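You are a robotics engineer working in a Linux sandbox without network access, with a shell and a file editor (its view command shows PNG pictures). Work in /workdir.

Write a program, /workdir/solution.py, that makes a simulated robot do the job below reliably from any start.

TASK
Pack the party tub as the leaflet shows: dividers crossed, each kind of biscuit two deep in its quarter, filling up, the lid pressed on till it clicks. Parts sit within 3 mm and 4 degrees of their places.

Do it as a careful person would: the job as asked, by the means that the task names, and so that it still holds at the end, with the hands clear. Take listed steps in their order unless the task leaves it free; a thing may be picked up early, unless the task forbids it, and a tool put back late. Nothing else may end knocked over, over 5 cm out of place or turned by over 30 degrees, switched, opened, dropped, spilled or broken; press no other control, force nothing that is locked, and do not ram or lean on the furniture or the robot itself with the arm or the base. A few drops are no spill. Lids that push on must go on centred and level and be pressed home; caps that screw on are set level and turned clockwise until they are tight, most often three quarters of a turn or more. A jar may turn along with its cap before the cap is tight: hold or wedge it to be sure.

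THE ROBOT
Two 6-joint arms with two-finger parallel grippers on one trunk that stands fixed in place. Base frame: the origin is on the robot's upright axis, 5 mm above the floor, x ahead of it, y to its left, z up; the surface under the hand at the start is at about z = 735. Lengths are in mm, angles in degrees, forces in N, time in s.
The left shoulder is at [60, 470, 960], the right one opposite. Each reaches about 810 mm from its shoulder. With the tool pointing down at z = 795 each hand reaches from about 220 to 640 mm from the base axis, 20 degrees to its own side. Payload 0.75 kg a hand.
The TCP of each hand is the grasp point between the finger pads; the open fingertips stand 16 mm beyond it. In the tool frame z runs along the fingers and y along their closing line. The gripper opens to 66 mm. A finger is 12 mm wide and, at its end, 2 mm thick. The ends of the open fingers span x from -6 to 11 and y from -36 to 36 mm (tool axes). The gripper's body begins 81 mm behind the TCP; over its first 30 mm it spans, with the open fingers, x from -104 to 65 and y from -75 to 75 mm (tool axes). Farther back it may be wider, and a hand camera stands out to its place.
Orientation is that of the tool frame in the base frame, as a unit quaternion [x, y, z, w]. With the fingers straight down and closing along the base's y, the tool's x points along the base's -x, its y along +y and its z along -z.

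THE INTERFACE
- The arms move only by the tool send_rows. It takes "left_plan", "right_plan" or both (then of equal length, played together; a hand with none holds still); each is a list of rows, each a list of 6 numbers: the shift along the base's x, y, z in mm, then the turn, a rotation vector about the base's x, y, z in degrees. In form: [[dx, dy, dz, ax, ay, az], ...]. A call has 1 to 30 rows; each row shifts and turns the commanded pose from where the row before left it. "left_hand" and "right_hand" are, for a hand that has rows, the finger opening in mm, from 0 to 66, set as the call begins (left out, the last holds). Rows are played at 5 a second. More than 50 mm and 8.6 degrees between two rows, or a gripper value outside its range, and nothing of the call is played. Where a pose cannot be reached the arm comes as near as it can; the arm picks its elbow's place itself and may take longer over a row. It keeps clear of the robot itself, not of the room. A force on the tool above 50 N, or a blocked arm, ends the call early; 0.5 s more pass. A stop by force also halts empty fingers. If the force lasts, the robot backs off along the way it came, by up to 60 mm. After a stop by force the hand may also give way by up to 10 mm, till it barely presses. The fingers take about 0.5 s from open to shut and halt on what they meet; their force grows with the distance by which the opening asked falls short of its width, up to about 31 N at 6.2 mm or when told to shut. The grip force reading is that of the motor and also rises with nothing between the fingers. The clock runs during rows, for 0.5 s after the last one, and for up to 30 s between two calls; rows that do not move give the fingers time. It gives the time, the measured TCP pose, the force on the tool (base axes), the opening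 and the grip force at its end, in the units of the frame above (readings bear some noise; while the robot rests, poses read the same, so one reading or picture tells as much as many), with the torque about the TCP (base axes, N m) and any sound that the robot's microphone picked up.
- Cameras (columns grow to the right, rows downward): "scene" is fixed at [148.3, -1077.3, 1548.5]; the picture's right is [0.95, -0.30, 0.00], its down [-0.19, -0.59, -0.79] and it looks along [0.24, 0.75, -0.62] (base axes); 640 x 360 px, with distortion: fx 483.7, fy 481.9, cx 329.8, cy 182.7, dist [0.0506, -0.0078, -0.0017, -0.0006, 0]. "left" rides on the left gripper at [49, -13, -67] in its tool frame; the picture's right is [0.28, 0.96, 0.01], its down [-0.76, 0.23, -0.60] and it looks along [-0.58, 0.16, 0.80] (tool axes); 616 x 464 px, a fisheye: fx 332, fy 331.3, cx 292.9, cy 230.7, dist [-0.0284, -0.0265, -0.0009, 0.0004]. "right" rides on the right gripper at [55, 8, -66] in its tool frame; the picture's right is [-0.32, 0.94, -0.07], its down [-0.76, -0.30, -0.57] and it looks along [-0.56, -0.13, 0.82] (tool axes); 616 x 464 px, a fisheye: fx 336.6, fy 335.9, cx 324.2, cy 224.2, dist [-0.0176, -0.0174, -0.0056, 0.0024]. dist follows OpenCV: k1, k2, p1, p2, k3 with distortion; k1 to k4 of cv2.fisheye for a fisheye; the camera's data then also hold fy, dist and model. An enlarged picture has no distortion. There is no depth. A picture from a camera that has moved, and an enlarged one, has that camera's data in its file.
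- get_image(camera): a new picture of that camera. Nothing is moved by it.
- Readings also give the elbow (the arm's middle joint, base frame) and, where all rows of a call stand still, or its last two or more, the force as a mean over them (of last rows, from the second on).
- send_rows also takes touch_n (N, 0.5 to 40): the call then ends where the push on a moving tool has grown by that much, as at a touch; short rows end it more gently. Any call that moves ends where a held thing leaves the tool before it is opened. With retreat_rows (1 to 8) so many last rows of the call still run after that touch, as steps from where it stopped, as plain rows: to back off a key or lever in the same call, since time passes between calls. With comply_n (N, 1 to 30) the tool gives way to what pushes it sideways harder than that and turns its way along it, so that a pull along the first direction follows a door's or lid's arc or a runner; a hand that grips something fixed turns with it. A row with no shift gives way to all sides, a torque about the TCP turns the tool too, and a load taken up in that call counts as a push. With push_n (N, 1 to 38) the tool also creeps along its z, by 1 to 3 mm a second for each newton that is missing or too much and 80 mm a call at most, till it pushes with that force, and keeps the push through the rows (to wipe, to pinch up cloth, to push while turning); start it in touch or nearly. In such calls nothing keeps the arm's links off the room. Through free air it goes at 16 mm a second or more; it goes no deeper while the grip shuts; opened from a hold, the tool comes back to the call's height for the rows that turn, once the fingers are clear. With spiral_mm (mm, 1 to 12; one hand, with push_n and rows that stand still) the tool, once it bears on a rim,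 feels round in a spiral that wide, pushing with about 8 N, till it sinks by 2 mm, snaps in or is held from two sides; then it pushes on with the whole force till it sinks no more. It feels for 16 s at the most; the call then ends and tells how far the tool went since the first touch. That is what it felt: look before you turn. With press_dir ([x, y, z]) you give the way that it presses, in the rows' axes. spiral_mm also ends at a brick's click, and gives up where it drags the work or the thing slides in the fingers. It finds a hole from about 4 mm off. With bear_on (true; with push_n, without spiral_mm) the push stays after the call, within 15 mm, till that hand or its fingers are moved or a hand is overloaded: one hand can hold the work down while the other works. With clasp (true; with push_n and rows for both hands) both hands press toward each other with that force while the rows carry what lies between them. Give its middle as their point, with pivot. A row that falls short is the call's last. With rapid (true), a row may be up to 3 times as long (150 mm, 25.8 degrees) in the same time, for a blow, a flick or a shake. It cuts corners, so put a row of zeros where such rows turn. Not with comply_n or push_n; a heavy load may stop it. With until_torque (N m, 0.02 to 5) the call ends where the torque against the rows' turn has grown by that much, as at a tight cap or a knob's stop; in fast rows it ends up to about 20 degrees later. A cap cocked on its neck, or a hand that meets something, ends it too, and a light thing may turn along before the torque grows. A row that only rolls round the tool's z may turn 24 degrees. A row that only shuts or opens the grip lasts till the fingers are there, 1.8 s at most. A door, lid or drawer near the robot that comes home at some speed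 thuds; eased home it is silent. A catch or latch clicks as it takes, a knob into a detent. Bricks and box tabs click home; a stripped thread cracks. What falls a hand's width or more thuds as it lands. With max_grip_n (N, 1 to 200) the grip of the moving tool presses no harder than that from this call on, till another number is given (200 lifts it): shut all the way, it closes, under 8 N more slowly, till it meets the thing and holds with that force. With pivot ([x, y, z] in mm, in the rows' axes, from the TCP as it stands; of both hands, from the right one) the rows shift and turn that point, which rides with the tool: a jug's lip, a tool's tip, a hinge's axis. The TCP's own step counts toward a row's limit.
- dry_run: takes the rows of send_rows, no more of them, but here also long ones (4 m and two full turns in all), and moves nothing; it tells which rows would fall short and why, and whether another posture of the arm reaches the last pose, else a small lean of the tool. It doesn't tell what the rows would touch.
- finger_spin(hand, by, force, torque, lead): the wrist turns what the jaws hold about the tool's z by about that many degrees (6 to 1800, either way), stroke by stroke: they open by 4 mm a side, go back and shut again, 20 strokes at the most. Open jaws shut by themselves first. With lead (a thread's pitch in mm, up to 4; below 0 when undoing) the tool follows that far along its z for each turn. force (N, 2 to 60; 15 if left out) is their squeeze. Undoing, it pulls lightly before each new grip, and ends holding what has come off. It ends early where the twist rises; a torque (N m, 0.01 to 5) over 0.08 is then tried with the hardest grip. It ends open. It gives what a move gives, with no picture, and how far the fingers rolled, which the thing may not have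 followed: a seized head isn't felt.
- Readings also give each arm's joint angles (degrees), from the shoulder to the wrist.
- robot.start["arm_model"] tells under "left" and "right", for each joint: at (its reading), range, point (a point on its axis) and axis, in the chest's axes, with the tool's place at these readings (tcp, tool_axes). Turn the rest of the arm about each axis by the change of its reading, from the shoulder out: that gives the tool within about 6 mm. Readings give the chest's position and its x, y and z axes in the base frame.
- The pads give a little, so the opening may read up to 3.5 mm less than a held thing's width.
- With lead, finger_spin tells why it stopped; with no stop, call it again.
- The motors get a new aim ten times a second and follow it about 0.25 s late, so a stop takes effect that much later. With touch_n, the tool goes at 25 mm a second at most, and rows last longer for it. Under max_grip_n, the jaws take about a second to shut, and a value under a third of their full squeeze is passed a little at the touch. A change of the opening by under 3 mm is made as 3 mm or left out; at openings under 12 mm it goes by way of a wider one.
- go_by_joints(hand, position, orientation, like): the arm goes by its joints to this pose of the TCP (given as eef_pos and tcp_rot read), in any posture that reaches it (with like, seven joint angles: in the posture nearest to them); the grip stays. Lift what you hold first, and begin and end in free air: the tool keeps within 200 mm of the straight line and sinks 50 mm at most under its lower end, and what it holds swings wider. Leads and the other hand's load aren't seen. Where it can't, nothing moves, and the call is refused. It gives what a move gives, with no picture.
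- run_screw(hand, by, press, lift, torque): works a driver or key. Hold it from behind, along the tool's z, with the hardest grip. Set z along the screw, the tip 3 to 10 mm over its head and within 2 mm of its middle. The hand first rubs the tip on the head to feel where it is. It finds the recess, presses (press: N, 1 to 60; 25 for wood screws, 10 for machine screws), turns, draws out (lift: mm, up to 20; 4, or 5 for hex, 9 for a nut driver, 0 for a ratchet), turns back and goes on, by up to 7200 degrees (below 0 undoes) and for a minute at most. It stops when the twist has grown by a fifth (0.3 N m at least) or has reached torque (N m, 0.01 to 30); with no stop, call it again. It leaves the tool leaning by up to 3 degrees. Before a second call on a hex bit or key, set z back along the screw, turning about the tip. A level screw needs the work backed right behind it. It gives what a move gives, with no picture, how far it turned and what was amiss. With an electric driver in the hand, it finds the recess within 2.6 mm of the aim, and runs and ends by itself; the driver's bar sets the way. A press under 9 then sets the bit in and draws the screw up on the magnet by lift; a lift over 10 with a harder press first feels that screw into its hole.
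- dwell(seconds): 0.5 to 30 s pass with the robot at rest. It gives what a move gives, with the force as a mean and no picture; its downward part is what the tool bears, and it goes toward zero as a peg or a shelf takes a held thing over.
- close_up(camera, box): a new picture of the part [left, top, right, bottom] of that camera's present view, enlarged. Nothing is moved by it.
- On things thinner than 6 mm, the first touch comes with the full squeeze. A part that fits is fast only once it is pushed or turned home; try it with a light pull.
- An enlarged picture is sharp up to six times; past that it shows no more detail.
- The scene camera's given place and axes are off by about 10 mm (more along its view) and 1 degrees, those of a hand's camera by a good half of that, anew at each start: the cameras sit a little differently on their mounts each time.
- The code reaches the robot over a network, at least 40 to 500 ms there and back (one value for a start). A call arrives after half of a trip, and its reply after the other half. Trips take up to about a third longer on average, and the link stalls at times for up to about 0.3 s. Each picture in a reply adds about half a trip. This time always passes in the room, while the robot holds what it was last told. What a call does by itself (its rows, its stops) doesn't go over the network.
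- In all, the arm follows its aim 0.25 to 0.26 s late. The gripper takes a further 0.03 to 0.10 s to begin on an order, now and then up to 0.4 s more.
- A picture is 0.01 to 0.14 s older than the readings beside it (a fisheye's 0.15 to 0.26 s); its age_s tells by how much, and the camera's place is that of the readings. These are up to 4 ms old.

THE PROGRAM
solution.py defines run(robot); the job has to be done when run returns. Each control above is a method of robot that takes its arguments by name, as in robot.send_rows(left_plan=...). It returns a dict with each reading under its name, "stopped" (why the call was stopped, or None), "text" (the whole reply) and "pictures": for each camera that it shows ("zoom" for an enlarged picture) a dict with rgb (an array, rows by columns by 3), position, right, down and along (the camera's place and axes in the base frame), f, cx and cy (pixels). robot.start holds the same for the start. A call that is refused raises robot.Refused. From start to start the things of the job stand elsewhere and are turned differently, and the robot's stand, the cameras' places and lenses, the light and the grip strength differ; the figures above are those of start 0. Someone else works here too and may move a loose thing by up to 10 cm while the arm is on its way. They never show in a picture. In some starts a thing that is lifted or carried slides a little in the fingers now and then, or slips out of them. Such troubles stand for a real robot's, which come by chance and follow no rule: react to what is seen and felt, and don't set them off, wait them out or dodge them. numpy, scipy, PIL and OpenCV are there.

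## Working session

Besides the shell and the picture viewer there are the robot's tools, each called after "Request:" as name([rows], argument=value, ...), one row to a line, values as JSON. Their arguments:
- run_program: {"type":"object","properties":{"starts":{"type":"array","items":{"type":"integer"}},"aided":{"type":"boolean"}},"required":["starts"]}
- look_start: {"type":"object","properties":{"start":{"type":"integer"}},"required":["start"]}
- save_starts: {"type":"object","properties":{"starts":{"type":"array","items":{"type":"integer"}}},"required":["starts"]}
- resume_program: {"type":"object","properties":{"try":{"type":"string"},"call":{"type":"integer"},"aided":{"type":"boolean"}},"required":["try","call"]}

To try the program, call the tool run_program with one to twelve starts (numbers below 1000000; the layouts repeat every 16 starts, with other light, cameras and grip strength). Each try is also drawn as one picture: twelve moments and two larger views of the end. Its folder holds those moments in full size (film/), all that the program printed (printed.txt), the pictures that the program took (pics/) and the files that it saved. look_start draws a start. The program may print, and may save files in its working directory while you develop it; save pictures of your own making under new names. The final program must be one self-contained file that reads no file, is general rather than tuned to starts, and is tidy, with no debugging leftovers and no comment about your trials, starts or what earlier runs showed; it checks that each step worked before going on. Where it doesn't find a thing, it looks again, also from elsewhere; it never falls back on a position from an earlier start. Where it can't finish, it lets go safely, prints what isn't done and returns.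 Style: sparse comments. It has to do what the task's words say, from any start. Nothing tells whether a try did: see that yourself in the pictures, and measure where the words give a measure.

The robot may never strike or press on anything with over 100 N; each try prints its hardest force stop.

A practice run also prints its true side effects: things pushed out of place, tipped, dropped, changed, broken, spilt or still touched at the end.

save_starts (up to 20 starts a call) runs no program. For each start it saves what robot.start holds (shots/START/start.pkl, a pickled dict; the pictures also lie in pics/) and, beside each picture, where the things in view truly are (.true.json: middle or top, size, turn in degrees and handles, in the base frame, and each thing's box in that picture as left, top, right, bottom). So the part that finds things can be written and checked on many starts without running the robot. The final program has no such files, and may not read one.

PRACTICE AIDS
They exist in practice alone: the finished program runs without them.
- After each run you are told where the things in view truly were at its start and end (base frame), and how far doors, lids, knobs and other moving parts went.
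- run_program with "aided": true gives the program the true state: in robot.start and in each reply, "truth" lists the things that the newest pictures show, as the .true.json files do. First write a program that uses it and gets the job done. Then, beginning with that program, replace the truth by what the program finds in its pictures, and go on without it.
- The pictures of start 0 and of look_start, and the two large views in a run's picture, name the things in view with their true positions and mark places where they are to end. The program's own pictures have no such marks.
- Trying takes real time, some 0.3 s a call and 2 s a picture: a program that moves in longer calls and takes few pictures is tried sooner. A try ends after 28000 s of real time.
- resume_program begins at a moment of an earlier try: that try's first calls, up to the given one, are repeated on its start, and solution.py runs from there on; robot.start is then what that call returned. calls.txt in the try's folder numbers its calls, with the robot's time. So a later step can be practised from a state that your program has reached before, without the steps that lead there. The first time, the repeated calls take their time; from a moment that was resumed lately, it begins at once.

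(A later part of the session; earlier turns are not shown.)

```bash
cd /workdir && cat src/g_eyes.py
```

```text
# ---------------------------------------------------------------- finding and following things

class Thing:
    """How a part looks, the convex bodies that hide what is behind it, what it stands on,
    and its play there and in a grip."""

    def __init__(self, shape, pattern, bodies, level, play=(0.5, 0.4), slide=(2.5, 0.5, 2.5, 1, 4, 3)):
        self.shape, self.pattern, self.bodies, self.level = shape, pattern, bodies, level
        self.play, self.slide = spread(25, *play, 10), np.array(slide)


def biscuit(kind=None, channel="colour", play=(4, 3), squash=0.0):
    girth = GIRTHS.get(kind, 1.0)
    shape = partial(biscuit_shape, stretch=np.diag([girth, girth, 1]) - squash, channel=channel)
    return Thing(shape, BISCUIT_PATTERN, [np.r_[ring(22, 0, 16), ring(22, BISCUIT_HEIGHT, 16)]], TRAY_FLOOR, play)


def divider(slot, channel):
    bodies = [box((x, x + 38), (-1.5, 1.5), (0, DIVIDER_HEIGHT)) for x in range(-76, 76, 38)]
    return Thing(partial(divider_shape, slot=slot, channel=channel), DIVIDER_PATTERN, bodies, BOARD_TOP,
                 slide=(0.7, 0, 2.5, 0, 5, 0))


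def fallen_dividers(slot):
    """The ways in which a divider lands: how it then looks, and its pose from where its pattern is found."""
    upright, flat = divider(slot, "any"), Thing(partial(flat_divider_shape, slot=slot), FLAT_PATTERN, [], 18.0, (14, 12))
    upright.pattern, upright.play = RIDGE_PATTERN, spread(25, 8, 2, 10)
    return [(upright, [frame(p=(x, 0, z)) for x in (-16, -8, 0, 8, 16) for z in (-6, 2, 10)]),
            (flat, [frame(rot([90 * side, 0, 0]), (0, side * DIVIDER_HEIGHT / 2, 0)) for side in (-1, 1)])]


def kind_of(name):
    return name.split()[0]


GIRTHS = dict(zip(KINDS, (0.99, 1.003, 1.014, 0.993)))
SLOTS = {"lower divider": 1, "upper divider": -1}
TUB = Thing(tub_shape, TUB_PATTERN, [], 0.0, (0.1, 0.1))
LID_BODIES = [KNOB] + [box((x, x + 54), (LID_PANE_HALF, LID_HALF), (3, 10)) @ R.T for R in SIDES for x in (-81, -27, 27)]
LID = Thing(lid_shape, LID_PATTERN, LID_BODIES, BOARD_TOP)
FALLEN_LID = Thing(lid_shape, LID_PATTERN, LID_BODIES, 22.0, (18, 12))


class Eyes:
    """Takes pictures and feeds what they show to the filter."""

    def __init__(self, robot, world, arms):
        self.robot, self.world, self.arms = robot, world, arms
        self.things = {}
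        self.loose = set()
        self.serial = itertools.count(1)
        self.lenses = {side: View(robot.start["pictures"][side], side) for side in arms}

    def track_fingers(self, view, side, share=0.7):
        """Finds how a camera truly stands to a hand from the outline of the fingers."""
        def shape(eye):
            return finger_shape(eye, self.arms[side].opening)

        T = self.world.pose(side, view.camera)
        pieces = apply(T, shape(inverse(T)[:3, 3])[0][1])
        inward = 3 * edge_normals(view.project(pieces))
        shifts = np.array(list(itertools.product(range(-20, 21), range(-20, 21), range(-21, 22, 3))), float)
        pixels = view.project(pieces[:, 0] + shifts[:, None])
        light = np.minimum(view.channels["light"], 1.2)
        score = np.nansum(sample(light, pixels - inward) - sample(light, pixels + inward), 1)
        return self.believe(view, side, self.world.fit(view, side, shape, shifted(T, shifts[score.argmax()]), 2.5), share, 8)

    def take(self, camera, points=None):
        """A new picture, enlarged round these points of the base frame where that helps."""
        lens, picture = self.lenses[camera], None
        if points is not None:
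            pixels = lens.project(apply(inverse(self.world.pose(lens.camera)), points))
            low, high = np.clip(pixels.min(0), 0, lens.size), np.clip(pixels.max(0), 0, lens.size)
            if 20 < (high - low).min() and (high - low).max() < 430:
                box = [int(v) for v in np.r_[low, high]]
                picture = self.robot.close_up(camera=camera, box=box)["pictures"]["zoom"]
        if picture is None:
            picture = self.robot.get_image(camera=camera)["pictures"][camera]
        return View(picture, camera)

    def look(self, camera, points=None):
        """A new picture with the robot masked."""
        return self.mask(self.take(camera, points))

    def mask(self, view):
        for side, arm in self.arms.items():
            T = self.world.pose(side, view.camera)
            for finger in (-1, 1):
                taper = np.concatenate([finger_corners(arm.opening, finger, length) for length in (15, 30, 45, 60)])
                for part in (taper, knuckle_corners(arm.opening, finger)):
                    view.hidden += view.patch(apply(T, part), 3)
        black = ((view.channels["light"] < 0.5) & (view.channels["colour"] < 0.45)).astype(np.float32)
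        view.hidden += cv2.dilate(cv2.erode(black, np.ones((7, 7), np.uint8)), np.ones((11, 11), np.uint8))
        return view

    def candidates(self, view, thing, centre, radius, count):
        world = self.world
        base = world.pose("table")[2, 3] + thing.level * world.scale
        return thing.pattern.search(view, world.pose(view.camera), base, world.scale, centre, radius, count)

    def stand(self, name, thing, T):
        """Enters a thing as standing upright at about this place."""
        local = inverse(self.world.pose("table")) @ T
        anchor = frame(rot_z(yaw_of(local)), [*local[:2, 3], thing.level * self.world.scale])
        self.things[name] = thing
        self.world.link(name, "table", anchor, thing.play)

    def placed(self, view, fit):
        """The pose of a fit in the base frame."""
        return self.world.pose(view.camera) @ frame(fit.pose[:3, :3], fit.pose[:3, 3] * self.world.scale)

    def trial(self, view, thing, T, reach=7.0):
        """Fits a thing near this pose without any change to what is known."""
        self.stand("trial", thing, T)
        return self.world.fit(view, "trial", thing.shape, reach=reach)

    def adopt(self, view, name, thing, T, share=0.6, count=22, reach=7.0):
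        """Enters a thing afresh if the picture shows it near this pose."""
        fit = self.trial(view, thing, T, reach)
        good = fit.share >= share and fit.count >= count and fit.surprise < 5
        if good:
            self.stand(name, thing, T)
            self.world.accept(view, name, fit)
        return good

    def refit(self, view, name, start=None, reach=None):
        """Fits a known thing, beginning where it is thought to be or at this pose in the base frame."""
        if start is not None:
            start = inverse(self.world.pose(view.camera)) @ start
            start[:3, 3] /= self.world.scale
        return self.world.fit(view, name, self.things[name].shape, start, reach)

    def best_fit(self, view, name, starts, reach=2.5):
        return max((self.refit(view, name, T, reach) for T in starts), key=lambda fit: fit.support - fit.surprise)

    def believe(self, view, name, fit, share, count):
        good = fit.share >= share and fit.count >= count and fit.surprise < 5
        if good:
            self.world.accept(view, name, fit)
        return good

    def track(self, view, name, share=0.6, count=16, start=None):
        """Refines a thing that is about where it is thought to be."""
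        return self.believe(view, name, self.refit(view, name, start, None if start is None else 6.0), share, count)

    def track_held(self, view, arm):
        """Refines what a hand holds, and masks it."""
        world, name, grip = self.world, arm.held, arm.side + " grip"
        world.fade(grip, 1.0, 0.05 * self.things[name].slide)
        firm, cov = self.refit(view, name), world.cov.copy()
        world.fade(grip, 1.0, self.things[name].slide)
        slid = self.slid_fit(view, name, grip)
        seen = slid.support - slid.surprise > firm.support + 2.5 and self.believe(view, name, slid, 0.6, 14)
        if not seen:
            world.cov = cov
            seen = self.believe(view, name, firm, 0.5, 10) or self.track_swung(view, name, grip)
        view.hidden += self.patch(view, name)
        return seen

    def slid_fit(self, view, name, grip, farthest=4):
        """The best fit of a held thing that may have slid or swung between the fingers."""
        world = self.world
        starts = [world.pose(grip) @ frame(rot_y(swing), drop * UP) @ world.pose(name, grip)
                  for swing in (0, -5, 5, -11, 11) for drop in (0, 4)]
        starts.append(self.placed(view, self.refit(view, name, reach=8.0)))
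        T = self.placed(view, self.best_fit(view, name, starts))
        shifts = np.arange(-farthest, farthest + 1, 2)[:, None] * world.pose(grip)[:3, 0]
        return self.best_fit(view, name, [shifted(T, shift) for shift in shifts], 1.3)

    def track_from_side(self, camera, arm):
        """Measures a held divider against the fingers. The holder's own camera sees it only edge on."""
        world, name, grip = self.world, arm.held, arm.side + " grip"
        world.fade(camera, 1.0, spread(3, 3, 0.2, 0.2))
        view = self.take(camera, apply(world.pose(name), box((-90, 90), (-20, 20), (-20, 70)) * world.scale))
        if self.track_fingers(view, arm.side, 0.5):
            cov = world.cov.copy()
            world.fade(grip, 1.0, [6, 0, 2.5, 0, 5, 0])
            if not self.believe(view, name, self.slid_fit(self.mask(view), name, grip, 18), 0.65, 24):
                world.cov = cov

    def track_swung(self, view, name, grip):
        """Looks for a held thing that has been knocked far round between the fingers."""
        world = self.world
        (side, anchor), mean, cov = world.links[grip], world.mean.copy(), world.cov.copy()

        def swung(angle):
            world.link(grip, side, anchor @ frame(rot_y(angle)), self.things[name].slide)
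            return self.refit(view, name, reach=6.0)

        if self.believe(view, name, swung(max(range(-60, 61, 6), key=lambda angle: swung(angle).support)), 0.7, 20):
            return True
        world.links[grip], world.mean, world.cov = (side, anchor), mean, cov
        return False

    def patch(self, view, name):
        """A mask of what a thing covers in a picture."""
        T = self.world.pose(name, view.camera)
        return sum(view.patch(apply(T, body * self.world.scale), 2) for body in self.things[name].bodies)

    def track_tub(self, view, contents, rim=True):
        """Refines the tub's pose from its own outline and those of its contents, as one body."""
        world = self.world
        parts = [(self.things[name].shape, world.expect(name, "tub")[0]) for name in ["tub"] * rim + contents]

        def shape(eye):
            return [(channel, apply(T, pieces), np.hypot(roughness, 0.2)) for part, T in parts
                    for channel, pieces, roughness in part(apply(inverse(T), eye))]

        fit = max((world.fit(view, "tub", shape, reach=reach) for reach in (2.0, 4.5, 9.0)), key=lambda fit: fit.support)
        return self.believe(view, "tub", fit, 0.5, 14)

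    def find(self, view, name):
        """Tracks the tub or the lid, and searches round its place if it is not there."""
        if self.track(view, name, share=0.68):
            return True
        thing, last = self.things[name], self.world.pose(name)
        for _, T in self.candidates(view, thing, last[:3, 3], 130, 3):
            T = frame(rot_z(yaw_of(last) + wrap(yaw_of(T) - yaw_of(last), 90)), T[:3, 3])
            if self.track(view, name, 0.65, 22, T) or any(
                    self.adopt(view, name, thing, T, 0.7, 30, reach) for reach in (7.0, 18.0)):
                return True
        return False

    def within(self, name, point, margin=0.0):
        """Whether a point lies over or under the tub or the lid."""
        return bool(name in self.things and abs(apply(inverse(self.world.pose(name)), point)[:2]).max()
                    < TUB_HALF * self.world.scale + margin)

    def in_tub(self, point, margin=0.0):
        return self.within("tub", point, margin)

    def new_name(self, kind):
        return f"{kind} biscuit {next(self.serial)}"

    def of_kind(self, kind):
        return sorted(name for name in self.loose if kind_of(name) == kind)

    def notice_biscuits(self, view, play=(4, 3)):
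        """Brings the list of biscuits outside the tub up to date. Returns those that the picture shows."""
        camera, seen = self.world.pose(view.camera), []
        for score, T in self.candidates(view, biscuit(), camera[:3, 3], 420, 24):
            if score < 0.6 or self.in_tub(T[:3, 3]):
                continue
            # each biscuit entered corrects the camera's place
            fit = self.trial(view, biscuit(play=play), self.world.pose(view.camera) @ inverse(camera) @ T)
            kind, T = biscuit_kind(view, fit.pose), frame(p=self.placed(view, fit)[:3, 3])
            if kind is None or fit.share < 0.65 or fit.count < 24:
                continue
            distances = {name: norm(self.world.pose(name)[:2, 3] - T[:2, 3]) for name in self.of_kind(kind)}
            name = min(distances, key=distances.get, default=None)
            if name is None or distances[name] > 36:
                name = self.new_name(kind)
            if name not in seen and (name in self.loose and self.track(view, name, start=T)
                                     or self.adopt(view, name, biscuit(kind, play=play), T)):
                self.loose.add(name)
                seen.append(name)
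        for name in self.loose - set(seen):
            colour = visible(view, view.channels["colour"], self.world.pose(name, view.camera), ring(14, 8, 12))
            if (colour < 0.3).mean() > 0.9 and not self.in_tub(self.world.pose(name)[:3, 3]):
                self.loose.remove(name)
        return seen

    def blobs(self, view, kind, known, centre, radius):
        """Places with the colour of this kind of biscuit, other than the known ones, the likeliest first."""
        steps = np.arange(-radius, radius, 3.0)
        grid = np.dstack(np.meshgrid(centre[0] + steps, centre[1] + steps, self.world.pose("table")[2, 3] + 15))
        image = kind_mask(view.rgb, kind)
        for name in known:
            image = np.minimum(image, 1 - self.patch(view, name))
        solid = np.nan_to_num(visible(view, image, inverse(self.world.pose(view.camera)), grid))
        score = ndimage.gaussian_filter(solid, 4) - 1.5 * ndimage.gaussian_filter(solid, 12)
        peaks = (score == ndimage.maximum_filter(score, 15)) & (score > 0.1)
        return list(grid[peaks][np.argsort(-score[peaks])])

    def fit_strays(self, shots, kind, centre):
        """The poses in the tub's frame of the biscuits of a kind that lie anyhow near a point.
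        Each shot is a picture and the tub's pose as seen from its camera."""
        k = self.world.scale
        inside, centre = self.in_tub(centre), apply(inverse(self.world.pose("tub")), centre) / k
        disc = np.mgrid[-70:70:2.0, -70:70:2.0].reshape(2, -1).T
        places = np.mgrid[-51:52:3, -51:52:3, 6:55:3].reshape(3, -1).T + centre * [1, 1, 0]
        rays, backing = [], 0
        for view, T in shots:
            eye, dough = inverse(T)[:3, 3] / k, kind_mask(view.rgb, kind)
            # another kind may cover this one
            votes = dough - (1 - dough) * (1 - 0.7 * np.max([kind_mask(view.rgb, other) for other in KINDS], 0))
            points = centre + disc[norm(disc) < 70] @ upright_on(unit(centre - eye))[:, :2].T
            rays.append(np.c_[points, unit(points - eye), np.nan_to_num(visible(view, votes, T, points * k))])
            backing += np.nan_to_num(visible(view, ndimage.grey_closing(dough, 41), T, places * k), nan=0.5)
        points, directions, votes = np.split(np.concatenate(rays), (3, 6), 1)
        depths = -points[:, :2] / directions[:, :2]
        met = points[:, None] + depths[..., None] * directions[:, None]
        depths[(abs(met[..., :2]).max(2) > DIVIDER_HALF) | (met[..., 2] > TUB_FLOOR + DIVIDER_HEIGHT)] = np.inf
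        lines = Sightlines(points, directions, votes[:, 0], TUB_FLOOR if inside else -2)
        guesses = lines.explain(places[backing > backing.max() - 1.2], (depths.min(1), np.zeros(len(points), bool)),
                                0.3 if inside else 0.55)
        return [frame(upright_on(guess[3:]), k * (guess[:3] - BISCUIT_HEIGHT / 2 * guess[3:])) for guess in guesses]

    def biscuit_gap(self, name, points):
        """How far the nearest of these points is outside a biscuit."""
        k = self.world.scale
        local = apply(inverse(self.world.pose(name)), points) - k * BISCUIT_MIDDLE
        return np.maximum(norm(local[:, :2]) - k * BISCUIT_RADIUS, abs(local[:, 2]) - k * BISCUIT_HEIGHT / 2).min()

    def divider_lines(self, view, centre, radius):
        """Poses of what may be upright dividers, unsure along their length."""
        world, lines = self.world, []
        base = world.pose("table")[2, 3] + BOARD_TOP * world.scale
        for pattern, least, most in ((DIVIDER_PATTERN, 0.55, 2), (RIDGE_PATTERN, 0.65, 4)):
            for score, T in pattern.search(view, world.pose(view.camera), base, world.scale, centre, radius, 14):
                if (score > least and len(lines) < most
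                        and not any(self.within(name, T[:3, 3], 2) for name in ("tub", "lid"))
                        and all(abs(apply(inverse(other), T[:3, 3])[1]) > 12 for other in lines)):
                    lines.append(T)
        return lines

    def identify_divider(self, view, centre, name):
        """Enters the divider if the picture shows its slot. Tells whether it does."""
        options = []
        for T in self.divider_lines(view, centre, 110):
            fit = self.trial(view, divider(0, "pale"), T, 5.0)
            scores = slot_scores(view, fit.pose)
            score, shift = scores[SLOTS[name]]
            if fit.share > 0.45 and score > max(1.2, scores[-SLOTS[name]][0]):
                options.append((score, self.placed(view, fit) @ frame(p=(shift * self.world.scale, 0, 0))))
        return any(self.adopt(view, name, divider(SLOTS[name], "pale"), T, 0.55, 20, 2.5)
                   for _, T in sorted(options, key=lambda option: -option[0]))

    def spot_divider(self, view, name, other, centre):
        """Enters a divider that has landed, flat or upright, near a point. Tells whether the picture shows it."""
        world, options = self.world, []
        if other in self.things:
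            self.track(view, other)
            view.hidden += ndimage.grey_dilation(self.patch(view, other), 7)
        for thing, poses in fallen_dividers(SLOTS[name]):
            for (_, T), pose in itertools.product(self.candidates(view, thing, centre, 150, 4), poses):
                link = "table", inverse(world.pose("table")) @ T @ pose, thing.play
                world.link("trial", *link)
                fit = world.fit(view, "trial", thing.shape, reach=7.0)
                on_wall = all(self.in_tub(point, 8) and not self.in_tub(point, -18)
                              for point in apply(self.placed(view, fit), [[-40, 0, 17], [40, 0, 17]]))
                if fit.share >= 0.75 and fit.count >= 36 and not on_wall:
                    options.append((fit, thing, link))
        if not options:
            return False
        fit, thing, link = max(options, key=lambda option: option[0].support / (option[0].seen.sum() + 10))
        self.things[name] = thing
        world.link(name, *link)
        return self.believe(view, name, fit, 0, 0)

    def clutter(self, view, points):
        """How much edge or colour the picture shows at points of the base frame, from 0 to 1; NaN if unseen."""
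        light = np.log(view.channels["light"])
        edges = cv2.morphologyEx(cv2.blur(light, (3, 3)), cv2.MORPH_GRADIENT, np.ones((3, 3), np.uint8))
        image = np.clip(np.maximum(edges / 0.2 - 0.25, view.channels["colour"] / 0.3 - 1), 0, 1)
        return visible(view, image, inverse(self.world.pose(view.camera)), points)

    def crowding(self, view, middle, headings):
        """For each heading of the hand: how much is in the fingers' way beside a biscuit.
        A long dark line counts most, as a finger outside the tray's rim would take the tray along."""
        radius = BISCUIT_RADIUS * self.world.scale
        ridges = ndimage.grey_dilation(ndimage.black_tophat(np.log(view.channels["light"]), 7), 3)
        ridges[ndimage.grey_dilation(view.channels["colour"], 7) > 0.5] = np.nan
        turns, distances = np.arange(0, 360, 4)[:, None], radius + np.arange(-2, 18)
        lines = around([[[[across, along, 0] for along in range(-60, 61, 4)] for across in distances]], len(turns))
        votes = np.tanh(visible(view, ridges, inverse(self.world.pose(view.camera)), middle + lines) / 0.25)
        rims = np.maximum(*(np.nansum(part, 2) / (np.isfinite(part).sum(2) + 2) for part in (votes[..., :20], votes[..., -20:])))
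        pads = around([[x, radius + y, 0] for x in (-8, -4, 0, 4, 8) for y in (4, 6, 8, 10, 13)], 2)
        for heading in headings:
            angles = np.radians(turns - heading)
            reach = (radius + 7.5) * abs(np.sin(angles)) + 5 * abs(np.cos(angles))
            yield (ramp(rims, 0.45, 0.7) * np.clip((reach + 2 - distances) / 8, 0, 1.5)).max() + np.nan_to_num(
                self.clutter(view, middle + pads @ rot_z(heading).T), nan=0.3).mean()

    def read_leaflet(self, side):
        """The kinds in the order of the quarters, if this camera sees them drawn behind the tub."""
        tub = self.world.pose("tub")
        camera = inverse(self.world.pose(side + " camera"))
        up, across = np.mgrid[420:30:-1, 450:-450:-1]
        plane = apply(tub, np.dstack([300 + 0.57 * up, across, 0.82 * up]))

        def read(view, points):
            return drawn_order(np.nan_to_num(visible(view, view.rgb, camera, points), nan=0.5))

        score, _, (row, column) = read(self.look(side), plane)
        if score < 0.04:
            return None
        panel = plane[max(row - 55, 0):row + 55, max(column - 55, 0):column + 55]
        score, order, _ = read(self.take(side, panel[::10, ::10].reshape(-1, 3)), panel)
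        return order if score > 0.15 else None
```

```bash
cd /workdir && sed -n 1,400p src/h_job.py
```

```text
# ---------------------------------------------------------------- the job

CLEAR_HEIGHT = 92.0
HARDEST_PRESS = 43.0
PAD_GIVE = 1.1
LAYER_TOLERANCES = 1.8, 2.0
DIVIDER_SPANS = 0.8, 6.0
# the loaded hand swings outward as it comes down
LID_DRIFT = np.array([0.7, 0.2, 0.0])
GROUND = np.stack(np.mgrid[180:620:2.0, -480:320:2.0, 0:1], -1)[:, :, 0]


def cheapest(options, surcharge, what):
    """The best plan of these (cost, *plan); the slow surcharge is worked out only where it may matter."""
    least, best = np.inf, None
    for cost, *plan in sorted(options, key=lambda option: option[0]):
        if cost >= least:
            break
        cost += surcharge(*plan)
        if cost < least:
            least, best = cost, plan
    if best is None:
        raise Failed(f"{what} is out of reach")
    return best


def depth_in(points, spot):
    """How far a spot lies inside the outline round these points, seen from above."""
    return cv2.pointPolygonTest(cv2.convexHull(np.float32(points)[:, :2].copy()), (spot[0], spot[1]), True)


class Job:
    def __init__(self, robot):
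        self.world = World(robot.start)
        self.arms = {side: Arm(robot, self.world, side) for side in SHOULDERS}
        self.left, self.right = self.arms["left"], self.arms["right"]
        self.eyes = Eyes(robot, self.world, self.arms)
        self.order = None
        self.spots = []
        self.decoys = []
        self.fitted = []
        self.stacks = [[] for _ in QUARTERS]
        self.unchecked = set()
        self.last_seen = None
        self.last_used = self.right
        self.flip = 0
        self.ways_up = {}
        self.seatings = Counter()
        self.fumbles = 0
        self.packing_steps = iter(range(140))

    # ------------------------------------------------------------ getting about

    def place(self, name, offset=(0, 0, 0)):
        return apply(self.world.pose(name), np.array(offset) * self.world.scale)

    def on_table(self, x, y, height=0.0):
        return np.array([x, y, self.world.pose("table")[2, 3] + height])

    def other(self, arm):
        return self.left if arm is self.right else self.right

    def holder(self):
        return next((arm for arm in self.arms.values() if arm.held), None)

    def nearest_arm(self, point):
        return min(self.arms.values(), key=lambda arm: norm(point - SHOULDERS[arm.side]))

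    def raised(self, T):
        lowest = min(apply(T, FINGERTIP)[2], apply(T, HAND_CORNERS)[:, 2].min())
        return shifted(T, UP * max(self.on_table(0, 0, CLEAR_HEIGHT)[2] - lowest, 0))

    def rise(self, arm):
        T = self.raised(arm.pose)
        if T[2, 3] > arm.pose[2, 3] + 8:
            arm.go(shifted(arm.pose, 4 * UP), shifted(arm.pose, 8 * UP), T, step=12)

    def park(self, arm):
        T = frame(pointing(0), SHOULDERS[arm.side] + [260, 0, 20])
        if norm(difference(T, arm.pose)[:3]) > 40:
            self.rise(arm)
            arm.go(shifted(arm.pose, UP * max(T[2, 3] - 60 - arm.pose[2, 3], 0) / 2), T)

    def travel(self, arm, T, **options):
        """Goes to a pose over the top of everything, with the other arm out of the way."""
        self.last_used = arm
        if norm(T[:2, 3] - arm.pose[:2, 3]) < 15 and norm(difference(T, arm.pose)[3:]) < 8:
            return arm.go(T, step=12, **options)
        if np.sign(SHOULDERS[arm.side][1]) * (T[1, 3] - self.other(arm).pose[1, 3]) < 380:
            self.park(self.other(arm))
        self.rise(arm)
        arm.go(self.raised(T), T, **options)

    def viewpoint(self, arm, R, target, distance, aside=0.0, ahead=0.27):
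        """The tool's pose that has a target in the part of the camera's view that the fingers leave free."""
        eye = self.world.pose(arm.side + " camera", arm.side)[:3, 3]
        ray = unit(np.array([-ahead, (-0.45 * np.sign(eye[1]) if arm.held else aside) - eye[1] / 170, 1.0]))
        return frame(R, target - R @ (eye + distance * ray)), R @ ray

    def aim(self, arm, target, distance, heading=None, pitch=0):
        """Looks down at a point."""
        wanted, fuss = (arm.bearing(target), 0.04) if heading is None else (heading, 0.5)
        options = [(lean + fuss * abs(turn), self.viewpoint(arm, pointing(wanted + turn, lean), target, distance)[0])
                   for lean, turn in itertools.product(range(pitch, 50, 5), range(-120, 121, 30))]
        self.travel(arm, *cheapest(options, arm.barrier, "a viewpoint"), opening=None if arm.held else 66)

    def peek(self, arm, target, direction, distance=185):
        """Looks at a point along about this direction."""
        options = []
        for turn, lean, aside in itertools.product(range(-120, 121, 20), range(-30, 31, 10), (-0.35, 0, 0.35)):
            T, ray = self.viewpoint(arm, pointing(arm.bearing(target) + turn, lean), target, distance, aside)
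            options.append((angle_between(ray, direction) + abs(turn) / 20 + abs(lean) / 5 + 10 * abs(aside), T))
        self.travel(arm, *cheapest(options, arm.barrier, "a viewpoint"), opening=66)

    def locate(self, arm, name):
        """Finds the tub or the lid again, from ever farther off."""
        for distance, x, y in ((230, 0, 0), (320, 0, 0), (320, 0, -110), (320, 0, 110), (320, 100, 0), (320, -70, 0)):
            self.aim(arm, self.place(name) + [x, y, 20], distance)
            if self.eyes.find(self.eyes.look(arm.side), name):
                return
        raise Failed(f"the {name} is no longer to be seen")

    # ------------------------------------------------------------ looking the table over

    def tour(self):
        """Pictures of the whole table, the likeliest parts first."""
        for x in (380, 500, 270):
            for arm, ys in ((self.right, (-90, -250, -410, -570)), (self.left, (300, 150, 0))):
                for y in ys:
                    self.aim(arm, self.on_table(x, y), 330, 0, -10)
                    yield self.eyes.look(arm.side), y == 0

    def take_stock(self, view):
        """Notes the biscuits, and what else has their colours and might later be taken for a lost one."""
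        self.eyes.notice_biscuits(view, (0.5, 0.4))
        below = self.world.pose(view.camera)[:3, 3]
        self.decoys += [(kind, point) for kind in KINDS for point in self.eyes.blobs(view, kind, [], below, 330)]

    def survey(self):
        eyes, tubs = self.eyes, []
        for side, arm in self.arms.items():
            if not eyes.track_fingers(eyes.lenses[side], side):
                self.aim(arm, self.on_table(380, SHOULDERS[side][1] / 4), 300, 0)
                if not eyes.track_fingers(eyes.take(side), side):
                    raise Failed(f"the {side} camera does not show the fingers")
        for view, round_done in self.tour():
            below = self.world.pose(view.camera)[:3, 3]
            if "lid" not in eyes.things:
                any(score > 0.6 and eyes.adopt(view, "lid", LID, T, 0.75, 40)
                    for score, T in eyes.candidates(view, LID, below, 350, 2))
            elif norm((self.place("lid") - below)[:2]) < 300:
                eyes.find(view, "lid")
            self.take_stock(view)
            tubs += eyes.candidates(view, TUB, below, 350, 6)
            if round_done and "lid" in eyes.things and eyes.loose and self.pick_out_tub(tubs):
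                return
        raise Failed("the tub, its lid and the biscuits were not all found")

    def pick_out_tub(self, candidates):
        tried = []
        for _, T in sorted(candidates, key=lambda candidate: -candidate[0]):
            centre = T[:3, 3]
            if (len(tried) == 4 or norm(centre - self.place("lid")) < 130
                    or any(norm(centre - other) < 60 for other in tried)
                    or any(norm(centre - self.place(name)) < 85 for name in self.eyes.loose)):
                continue
            tried.append(centre)
            arm = self.nearest_arm(centre)
            self.aim(arm, centre + 20 * UP, 230)
            view = self.eyes.look(arm.side)
            for _, near in self.eyes.candidates(view, TUB, centre, 110, 3):
                if self.eyes.adopt(view, "tub", TUB, frame(rot_z(wrap(yaw_of(near), 90)), near[:3, 3]), 0.7, 32):
                    return True
        return False

    def find_clear_spots(self):
        """Notes where a biscuit could be set down. Only near and behind the things is there sure to be table."""
        eyes, maps = self.eyes, []
        self.last_seen = np.mean([self.place(name) for name in eyes.loose], 0)
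        for target in (self.last_seen, self.on_table(310, -10), self.place("tub", (30, 30, 0))):
            arm = self.nearest_arm(target)
            self.aim(arm, target, 330, 0, -10)
            view = eyes.look(arm.side)
            self.take_stock(view)
            maps.append(np.nan_to_num(eyes.clutter(view, GROUND + self.on_table(0, 0, 5)), nan=1.0))
        tray = [self.place(name) for name in eyes.loose]
        self.decoys = [(kind, point) for kind, point in self.decoys if depth_in(tray, point) < -40 and not eyes.in_tub(point, 10)]
        bare = np.all([norm((GROUND - spot)[..., :2]) > 29 for spot in tray], 0)
        disc = norm(np.mgrid[-15:16, -15:16].T) < 15
        clutter = np.min([ndimage.convolve(seen * bare, disc / disc.sum())[::4, ::4] for seen in maps], 0)
        table = np.concatenate([spot + ring(25, 0, 8) for spot in tray]
                               + [self.place(name, around([[75, 75, 0]], 4)) for name in ("tub", "lid")])
        table = np.r_[table, table + [80, 0, 0]]
        self.spots = [(500 * mess + 10 * (-45 < depth_in(tray, spot) < -8) + max(-depth_in(table, spot), 0) / 2,
                       spot + TRAY_FLOOR * UP * (depth_in(tray, spot) > -30))
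                      for spot, mess in zip(GROUND[::4, ::4].reshape(-1, 3), clutter.ravel())
                      if mess < 0.15 and depth_in(table, spot) > -25 and not eyes.within("lid", spot, 30)]

    def read_leaflet(self):
        for across, pitch, distance in ((-40, 40, 400), (100, 40, 400), (-160, 35, 360), (220, 35, 360)):
            target = self.place("tub", (370, across, 110))
            arm = self.nearest_arm(self.place("tub", (0, across, 0)))
            self.aim(arm, target, distance, yaw_of(self.world.pose("tub")), pitch)
            self.order = self.eyes.read_leaflet(arm.side)
            if self.order:
                return
        raise Failed("the leaflet could not be read")

    # ------------------------------------------------------------ taking and letting go

    def note_hold(self, arm, name, widths, play, middle=(0, 0, 0), face=None):
        """Checks a grip. The fingers have centred the thing and turned the face with this normal square to themselves."""
        if arm.opening > widths[1] or not arm.feels(widths[0]):
            arm.grip(max(arm.opening, widths[1]) + 4)
            self.fumble(name, f"the fingers missed the {name}")
        arm.held, arm.span, grip, self.fumbles = name, arm.opening, arm.side + " grip", 0
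        self.world.link(grip, arm.side, frame(p=FINGERTIP - 6 * UP), np.zeros(6))
        T, middle = self.world.pose(name, grip), np.array(middle) * self.world.scale
        R = T[:3, :3]
        if face is not None:
            R = rot(np.degrees(np.cross(R @ face, [0, np.sign(R[1] @ face), 0]))) @ R
        self.world.link(name, grip, frame(R, apply(T, middle) * [1, 0, 1] - R @ middle), play)

    def lift(self, arm, way):
        """Lifts a wide part, first drawing it this way out from under the robot's platform if need be."""
        points = self.place(arm.held, np.concatenate(self.eyes.things[arm.held].bodies))
        nearest = points[abs(points[:, 1]) < PLATFORM_HALF + 12, 0].min(initial=np.inf)
        out = way / max(abs(way[0]), 0.5) * np.sign(way[0]) * max(PLATFORM_FRONT + 14 - nearest, 0)
        height = 80 if points[:, 0].min() > PLATFORM_FRONT + 55 else PLATFORM_TOP + 30 - points[:, 2].min()
        shifts = 3 * UP, out + 7 * UP, out + 25 * UP, out + height * UP
        self.ways_up.setdefault(arm.held, []).append([shifted(self.world.pose(arm.held), shift) for shift in shifts])
        *low, high = (shifted(arm.pose, shift) for shift in shifts)
        arm.go(*low, step=5)
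        arm.go(high, step=12)

    def let_go(self, arm, opening):
        arm.held = None
        arm.grip(opening)
        self.rise(arm)

    def note_loss(self, name):
        """Forgets how a thing lies that has fallen or been disturbed."""
        if kind_of(name) in KINDS:
            self.last_seen = self.on_table(*self.place(name)[:2], 15)
            self.eyes.loose.discard(name)
            self.stacks = [[other for other in stack if other != name] for stack in self.stacks]
        else:
            self.eyes.stand(name, FALLEN_LID if name == "lid" else divider(SLOTS[name], "pale"), self.world.pose(name))

    def fumble(self, name, problem):
        self.fumbles += 1
        self.note_loss(name)
        raise Failed(problem)

    def put_down(self, arm):
        """Frees a hand: a biscuit goes to a clear spot, another part back to where it first stood."""
        name = arm.held
        if kind_of(name) in KINDS:
            return self.set_down(arm)
        holds = [frame(R) @ self.world.pose(arm.side, name) for R in SIDES[::1 + (name in SLOTS)]]
        high, *low = cheapest([(100 * rank, *(T @ hold for T in way[::-1])) for rank, way in enumerate(self.ways_up[name])
                               for hold in holds if tilt_of(way[0] @ hold) > 135], partial(self.effort, arm), f"the place of the {name}")
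        self.travel(arm, high, within=2)
        arm.glide(*low, step=6)
        self.note_loss(name)
        self.let_go(arm, arm.opening + 16)

    def contents(self):
        return self.fitted + [stack[-1] for stack in self.stacks if stack]

    def watch_from_side(self, holder):
        """Has the other hand look at the face of a divider over the tub, from well clear of the holder."""
        arm, seat, options = self.other(holder), self.divider_seat(holder.held, 0, 60), []
        for turn, lean, distance in itertools.product(range(-90, 91, 10), range(10, 26, 5), range(400, 641, 40)):
            T, ray = self.viewpoint(arm, pointing(arm.bearing(seat[:3, 3]) + turn, lean), seat[:3, 3], distance, ahead=0.8)
            options.append((distance / 10 + abs(turn) / 10 + 15 / (abs(ray @ seat[:3, 1]) + 0.01)
                            + norm(T[:3, 3] - arm.pose[:3, 3]) / 40, T))
        arm.go(*cheapest(options, arm.barrier, "a viewpoint"), opening=66)
        self.eyes.track_from_side(arm.side, holder)

    def watch(self, arm):
        """Measures the held thing and the tub under it in one picture. Tells whether the tub is still there."""
        if arm.held in SLOTS and self.world.pose(arm.held, "tub")[2, 3] > 25:
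            self.watch_from_side(arm)
        view = self.eyes.look(arm.side)
        if not self.eyes.track_held(view, arm) and arm.held not in SLOTS:
            raise Failed(f"the {arm.held} has shifted in the fingers")
        self.world.fade("tub", 1.0, spread(0.8, 0, 0, 0.4))
        return self.eyes.track_tub(view, self.contents(), arm.held != "lid")

    def hover(self, arm, target, **options):
        """Holds a thing at a pose over the tub until a picture of both confirms it."""
        for _ in range(4):
            if angle_between(target()[:3, 2], arm.pose[:3, 2]) > 12 and not arm.reaches(target()):
                break
            self.travel(arm, target(), within=1.6, **options)
            if not self.watch(arm):
                self.locate(self.other(arm) if arm.held == "lid" else arm, "tub")
            elif arm.miss(target(), **options) < 3.5:
                return
        raise Failed(f"the {arm.held} could not be lined up with the tub")

    def look_into_tub(self, arm, towards):
        """Measures the tub and its contents from above. Returns the parts that are about where they should be."""
        self.world.fade("tub", 1.0, spread(1.5, 0, 0, 0.7))
        for _ in range(2):
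            self.aim(arm, self.place("tub", (*towards, 20)), 185, pitch=-10)
            view = self.eyes.look(arm.side)
            if arm.held:
                self.eyes.track_held(view, arm)
            if self.eyes.find(view, "tub") or self.eyes.track_tub(view, self.fitted):
                return [name for name in self.contents() if self.eyes.track(view, name)]
            self.locate(arm, "tub")
        raise Failed("the tub cannot be made out")

    def room(self, T, opening, skip=None):
        """The least gap between the hand at this pose and the table or the parts on it."""
        world, k = self.world, self.world.scale
        points, corners = apply(T, finger_points(opening)), apply(T, HAND_CORNERS)

        def seen_from(name):
            local = apply(inverse(world.pose(name)), points) / k
            return *abs(local[:, :2].T), local[:, 2]

        gaps = [np.max([x - DIVIDER_HALF, y - 1.5, 3 * (z - DIVIDER_HEIGHT), -z], 0).min()
                for x, y, z in map(seen_from, SLOTS.keys() & self.eyes.things.keys() - {skip})]
        x, y, z = seen_from("tub")
        wall = TUB_FOOT_HALF - 1.25 + (TUB_HALF - TUB_FOOT_HALF) * z / TUB_HEIGHT
        gaps.append(np.maximum(abs(np.maximum(x, y) - wall) - 1.25, 3 * (z - TUB_HEIGHT)).min())
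        if min(gaps) < -0.6 or z.min() < -1.5:
            return -np.inf
        gaps += [z.min()] + [self.eyes.biscuit_gap(name, points) for name in self.eyes.loose.union(*self.stacks) - {skip}]
        x, y, z = seen_from("lid")
        gaps.append(np.maximum(np.hypot(x, y) - KNOB_RADIUS, z - KNOB_TOP).min())
        for name, top in (("tub", TUB_HEIGHT), ("lid", BOARD_TOP + KNOB_TOP)):
            over = abs(apply(inverse(world.pose(name)), corners)[:, :2]).max(1) < TUB_HALF * k + 25
            gaps.append((corners[:, 2] - self.on_table(0, 0)[2] - np.where(over, top, 14) * k).min())
        return min(gaps)

    def squeeze(self, T, opening, skip):
        """The cost of a tight place for the hand."""
        return 10 * max(2.0 - self.room(T, opening, skip), 0)

    # ------------------------------------------------------------ dividers

    def side_views(self, T):
        """Pictures of a divider at about this pose from either side, first from the one away from the lid."""
        centre, heading = T[:3, 3], wrap(yaw_of(T), 180)
        across = rot_z(heading)[:, 1]
        across = across * np.sign(across @ (centre - self.place("lid")))
        for side in (1, -1):
            self.aim(self.right, centre + 75 * side * across + 17 * UP, 210, heading)
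            yield self.eyes.look("right", centre + ring(115, 17, 12))

    def beyond_lid(self, turn=0):
        away = unit((self.place("lid") - self.place("tub")) * [1, 1, 0])
        return self.place("lid") + 150 * rot_z(turn) @ away

    def find_divider(self, name):
        """Looks for a divider that stands on the board beside the lid. Tells whether it is there."""
        eyes, arm = self.eyes, self.right
        guesses = [self.place(name)] if name in eyes.things else []
        for guess in guesses + [self.beyond_lid(turn) for turn in (0, 50, -50, 110, -110)]:
            guess = np.maximum(guess, [230, -np.inf, 0])
            self.aim(arm, guess, 280, 0)
            for T in eyes.divider_lines(eyes.look(arm.side), guess, 150):
                if any(eyes.identify_divider(view, T[:3, 3], name) for view in self.side_views(T)):
                    return True
        return False

    def find_fallen_divider(self, name):
        """Looks for a divider, however it lies, between the board and the tub. Tells whether it is there."""
        eyes, arm, (other,) = self.eyes, self.right, set(SLOTS) - {name}
        if other not in self.fitted and not self.find_divider(other):
            eyes.things.pop(other, None)
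        stops = np.linspace(self.beyond_lid(), self.place("tub"), 4)
        for slant, (x, y, _) in itertools.product([-UP, *ring(0.5, -1, 3)], stops[[1, 2, 3, 0]]):
            stop = self.on_table(max(x, 260), y, 15)
            self.peek(arm, stop, unit(slant), 270)
            if eyes.spot_divider(eyes.look(arm.side), name, other, stop) and all(
                    eyes.track(view, name, 0.76, 22) for view in self.side_views(self.world.pose(name))):
                return True
        return False

    def divider_seat(self, name, flip, height=0.0):
        turn = 90 * (SLOTS[name] > 0) + flip
        return self.world.pose("tub") @ frame(rot_z(turn), (TUB_FLOOR * self.world.scale + height) * UP)

    def effort(self, arm, *poses):
        """A cost for how far the wrist has to twist for these poses, endless if one is out of reach."""
        return arm.barrier(*poses) + sum(abs(self.world.joints_for(arm.side, T)[5]) for T in poses) / 35

    def way_round(self, name, hold):
        """(effort, flip) for the better way to seat a divider in this hold."""
        return min((self.effort(self.right, self.divider_seat(name, flip) @ hold), flip) for flip in (0, 180))

    def seating_holds(self, name, turns, least_pitch):
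        """(cost, hold) on a divider's top edge; beyond the slot, so that the camera keeps it in view."""
        tips = [22, 0, DIVIDER_HEIGHT * self.world.scale - 13]
        for turn, pitch in itertools.product(turns, range(least_pitch, 31, 5)):
```

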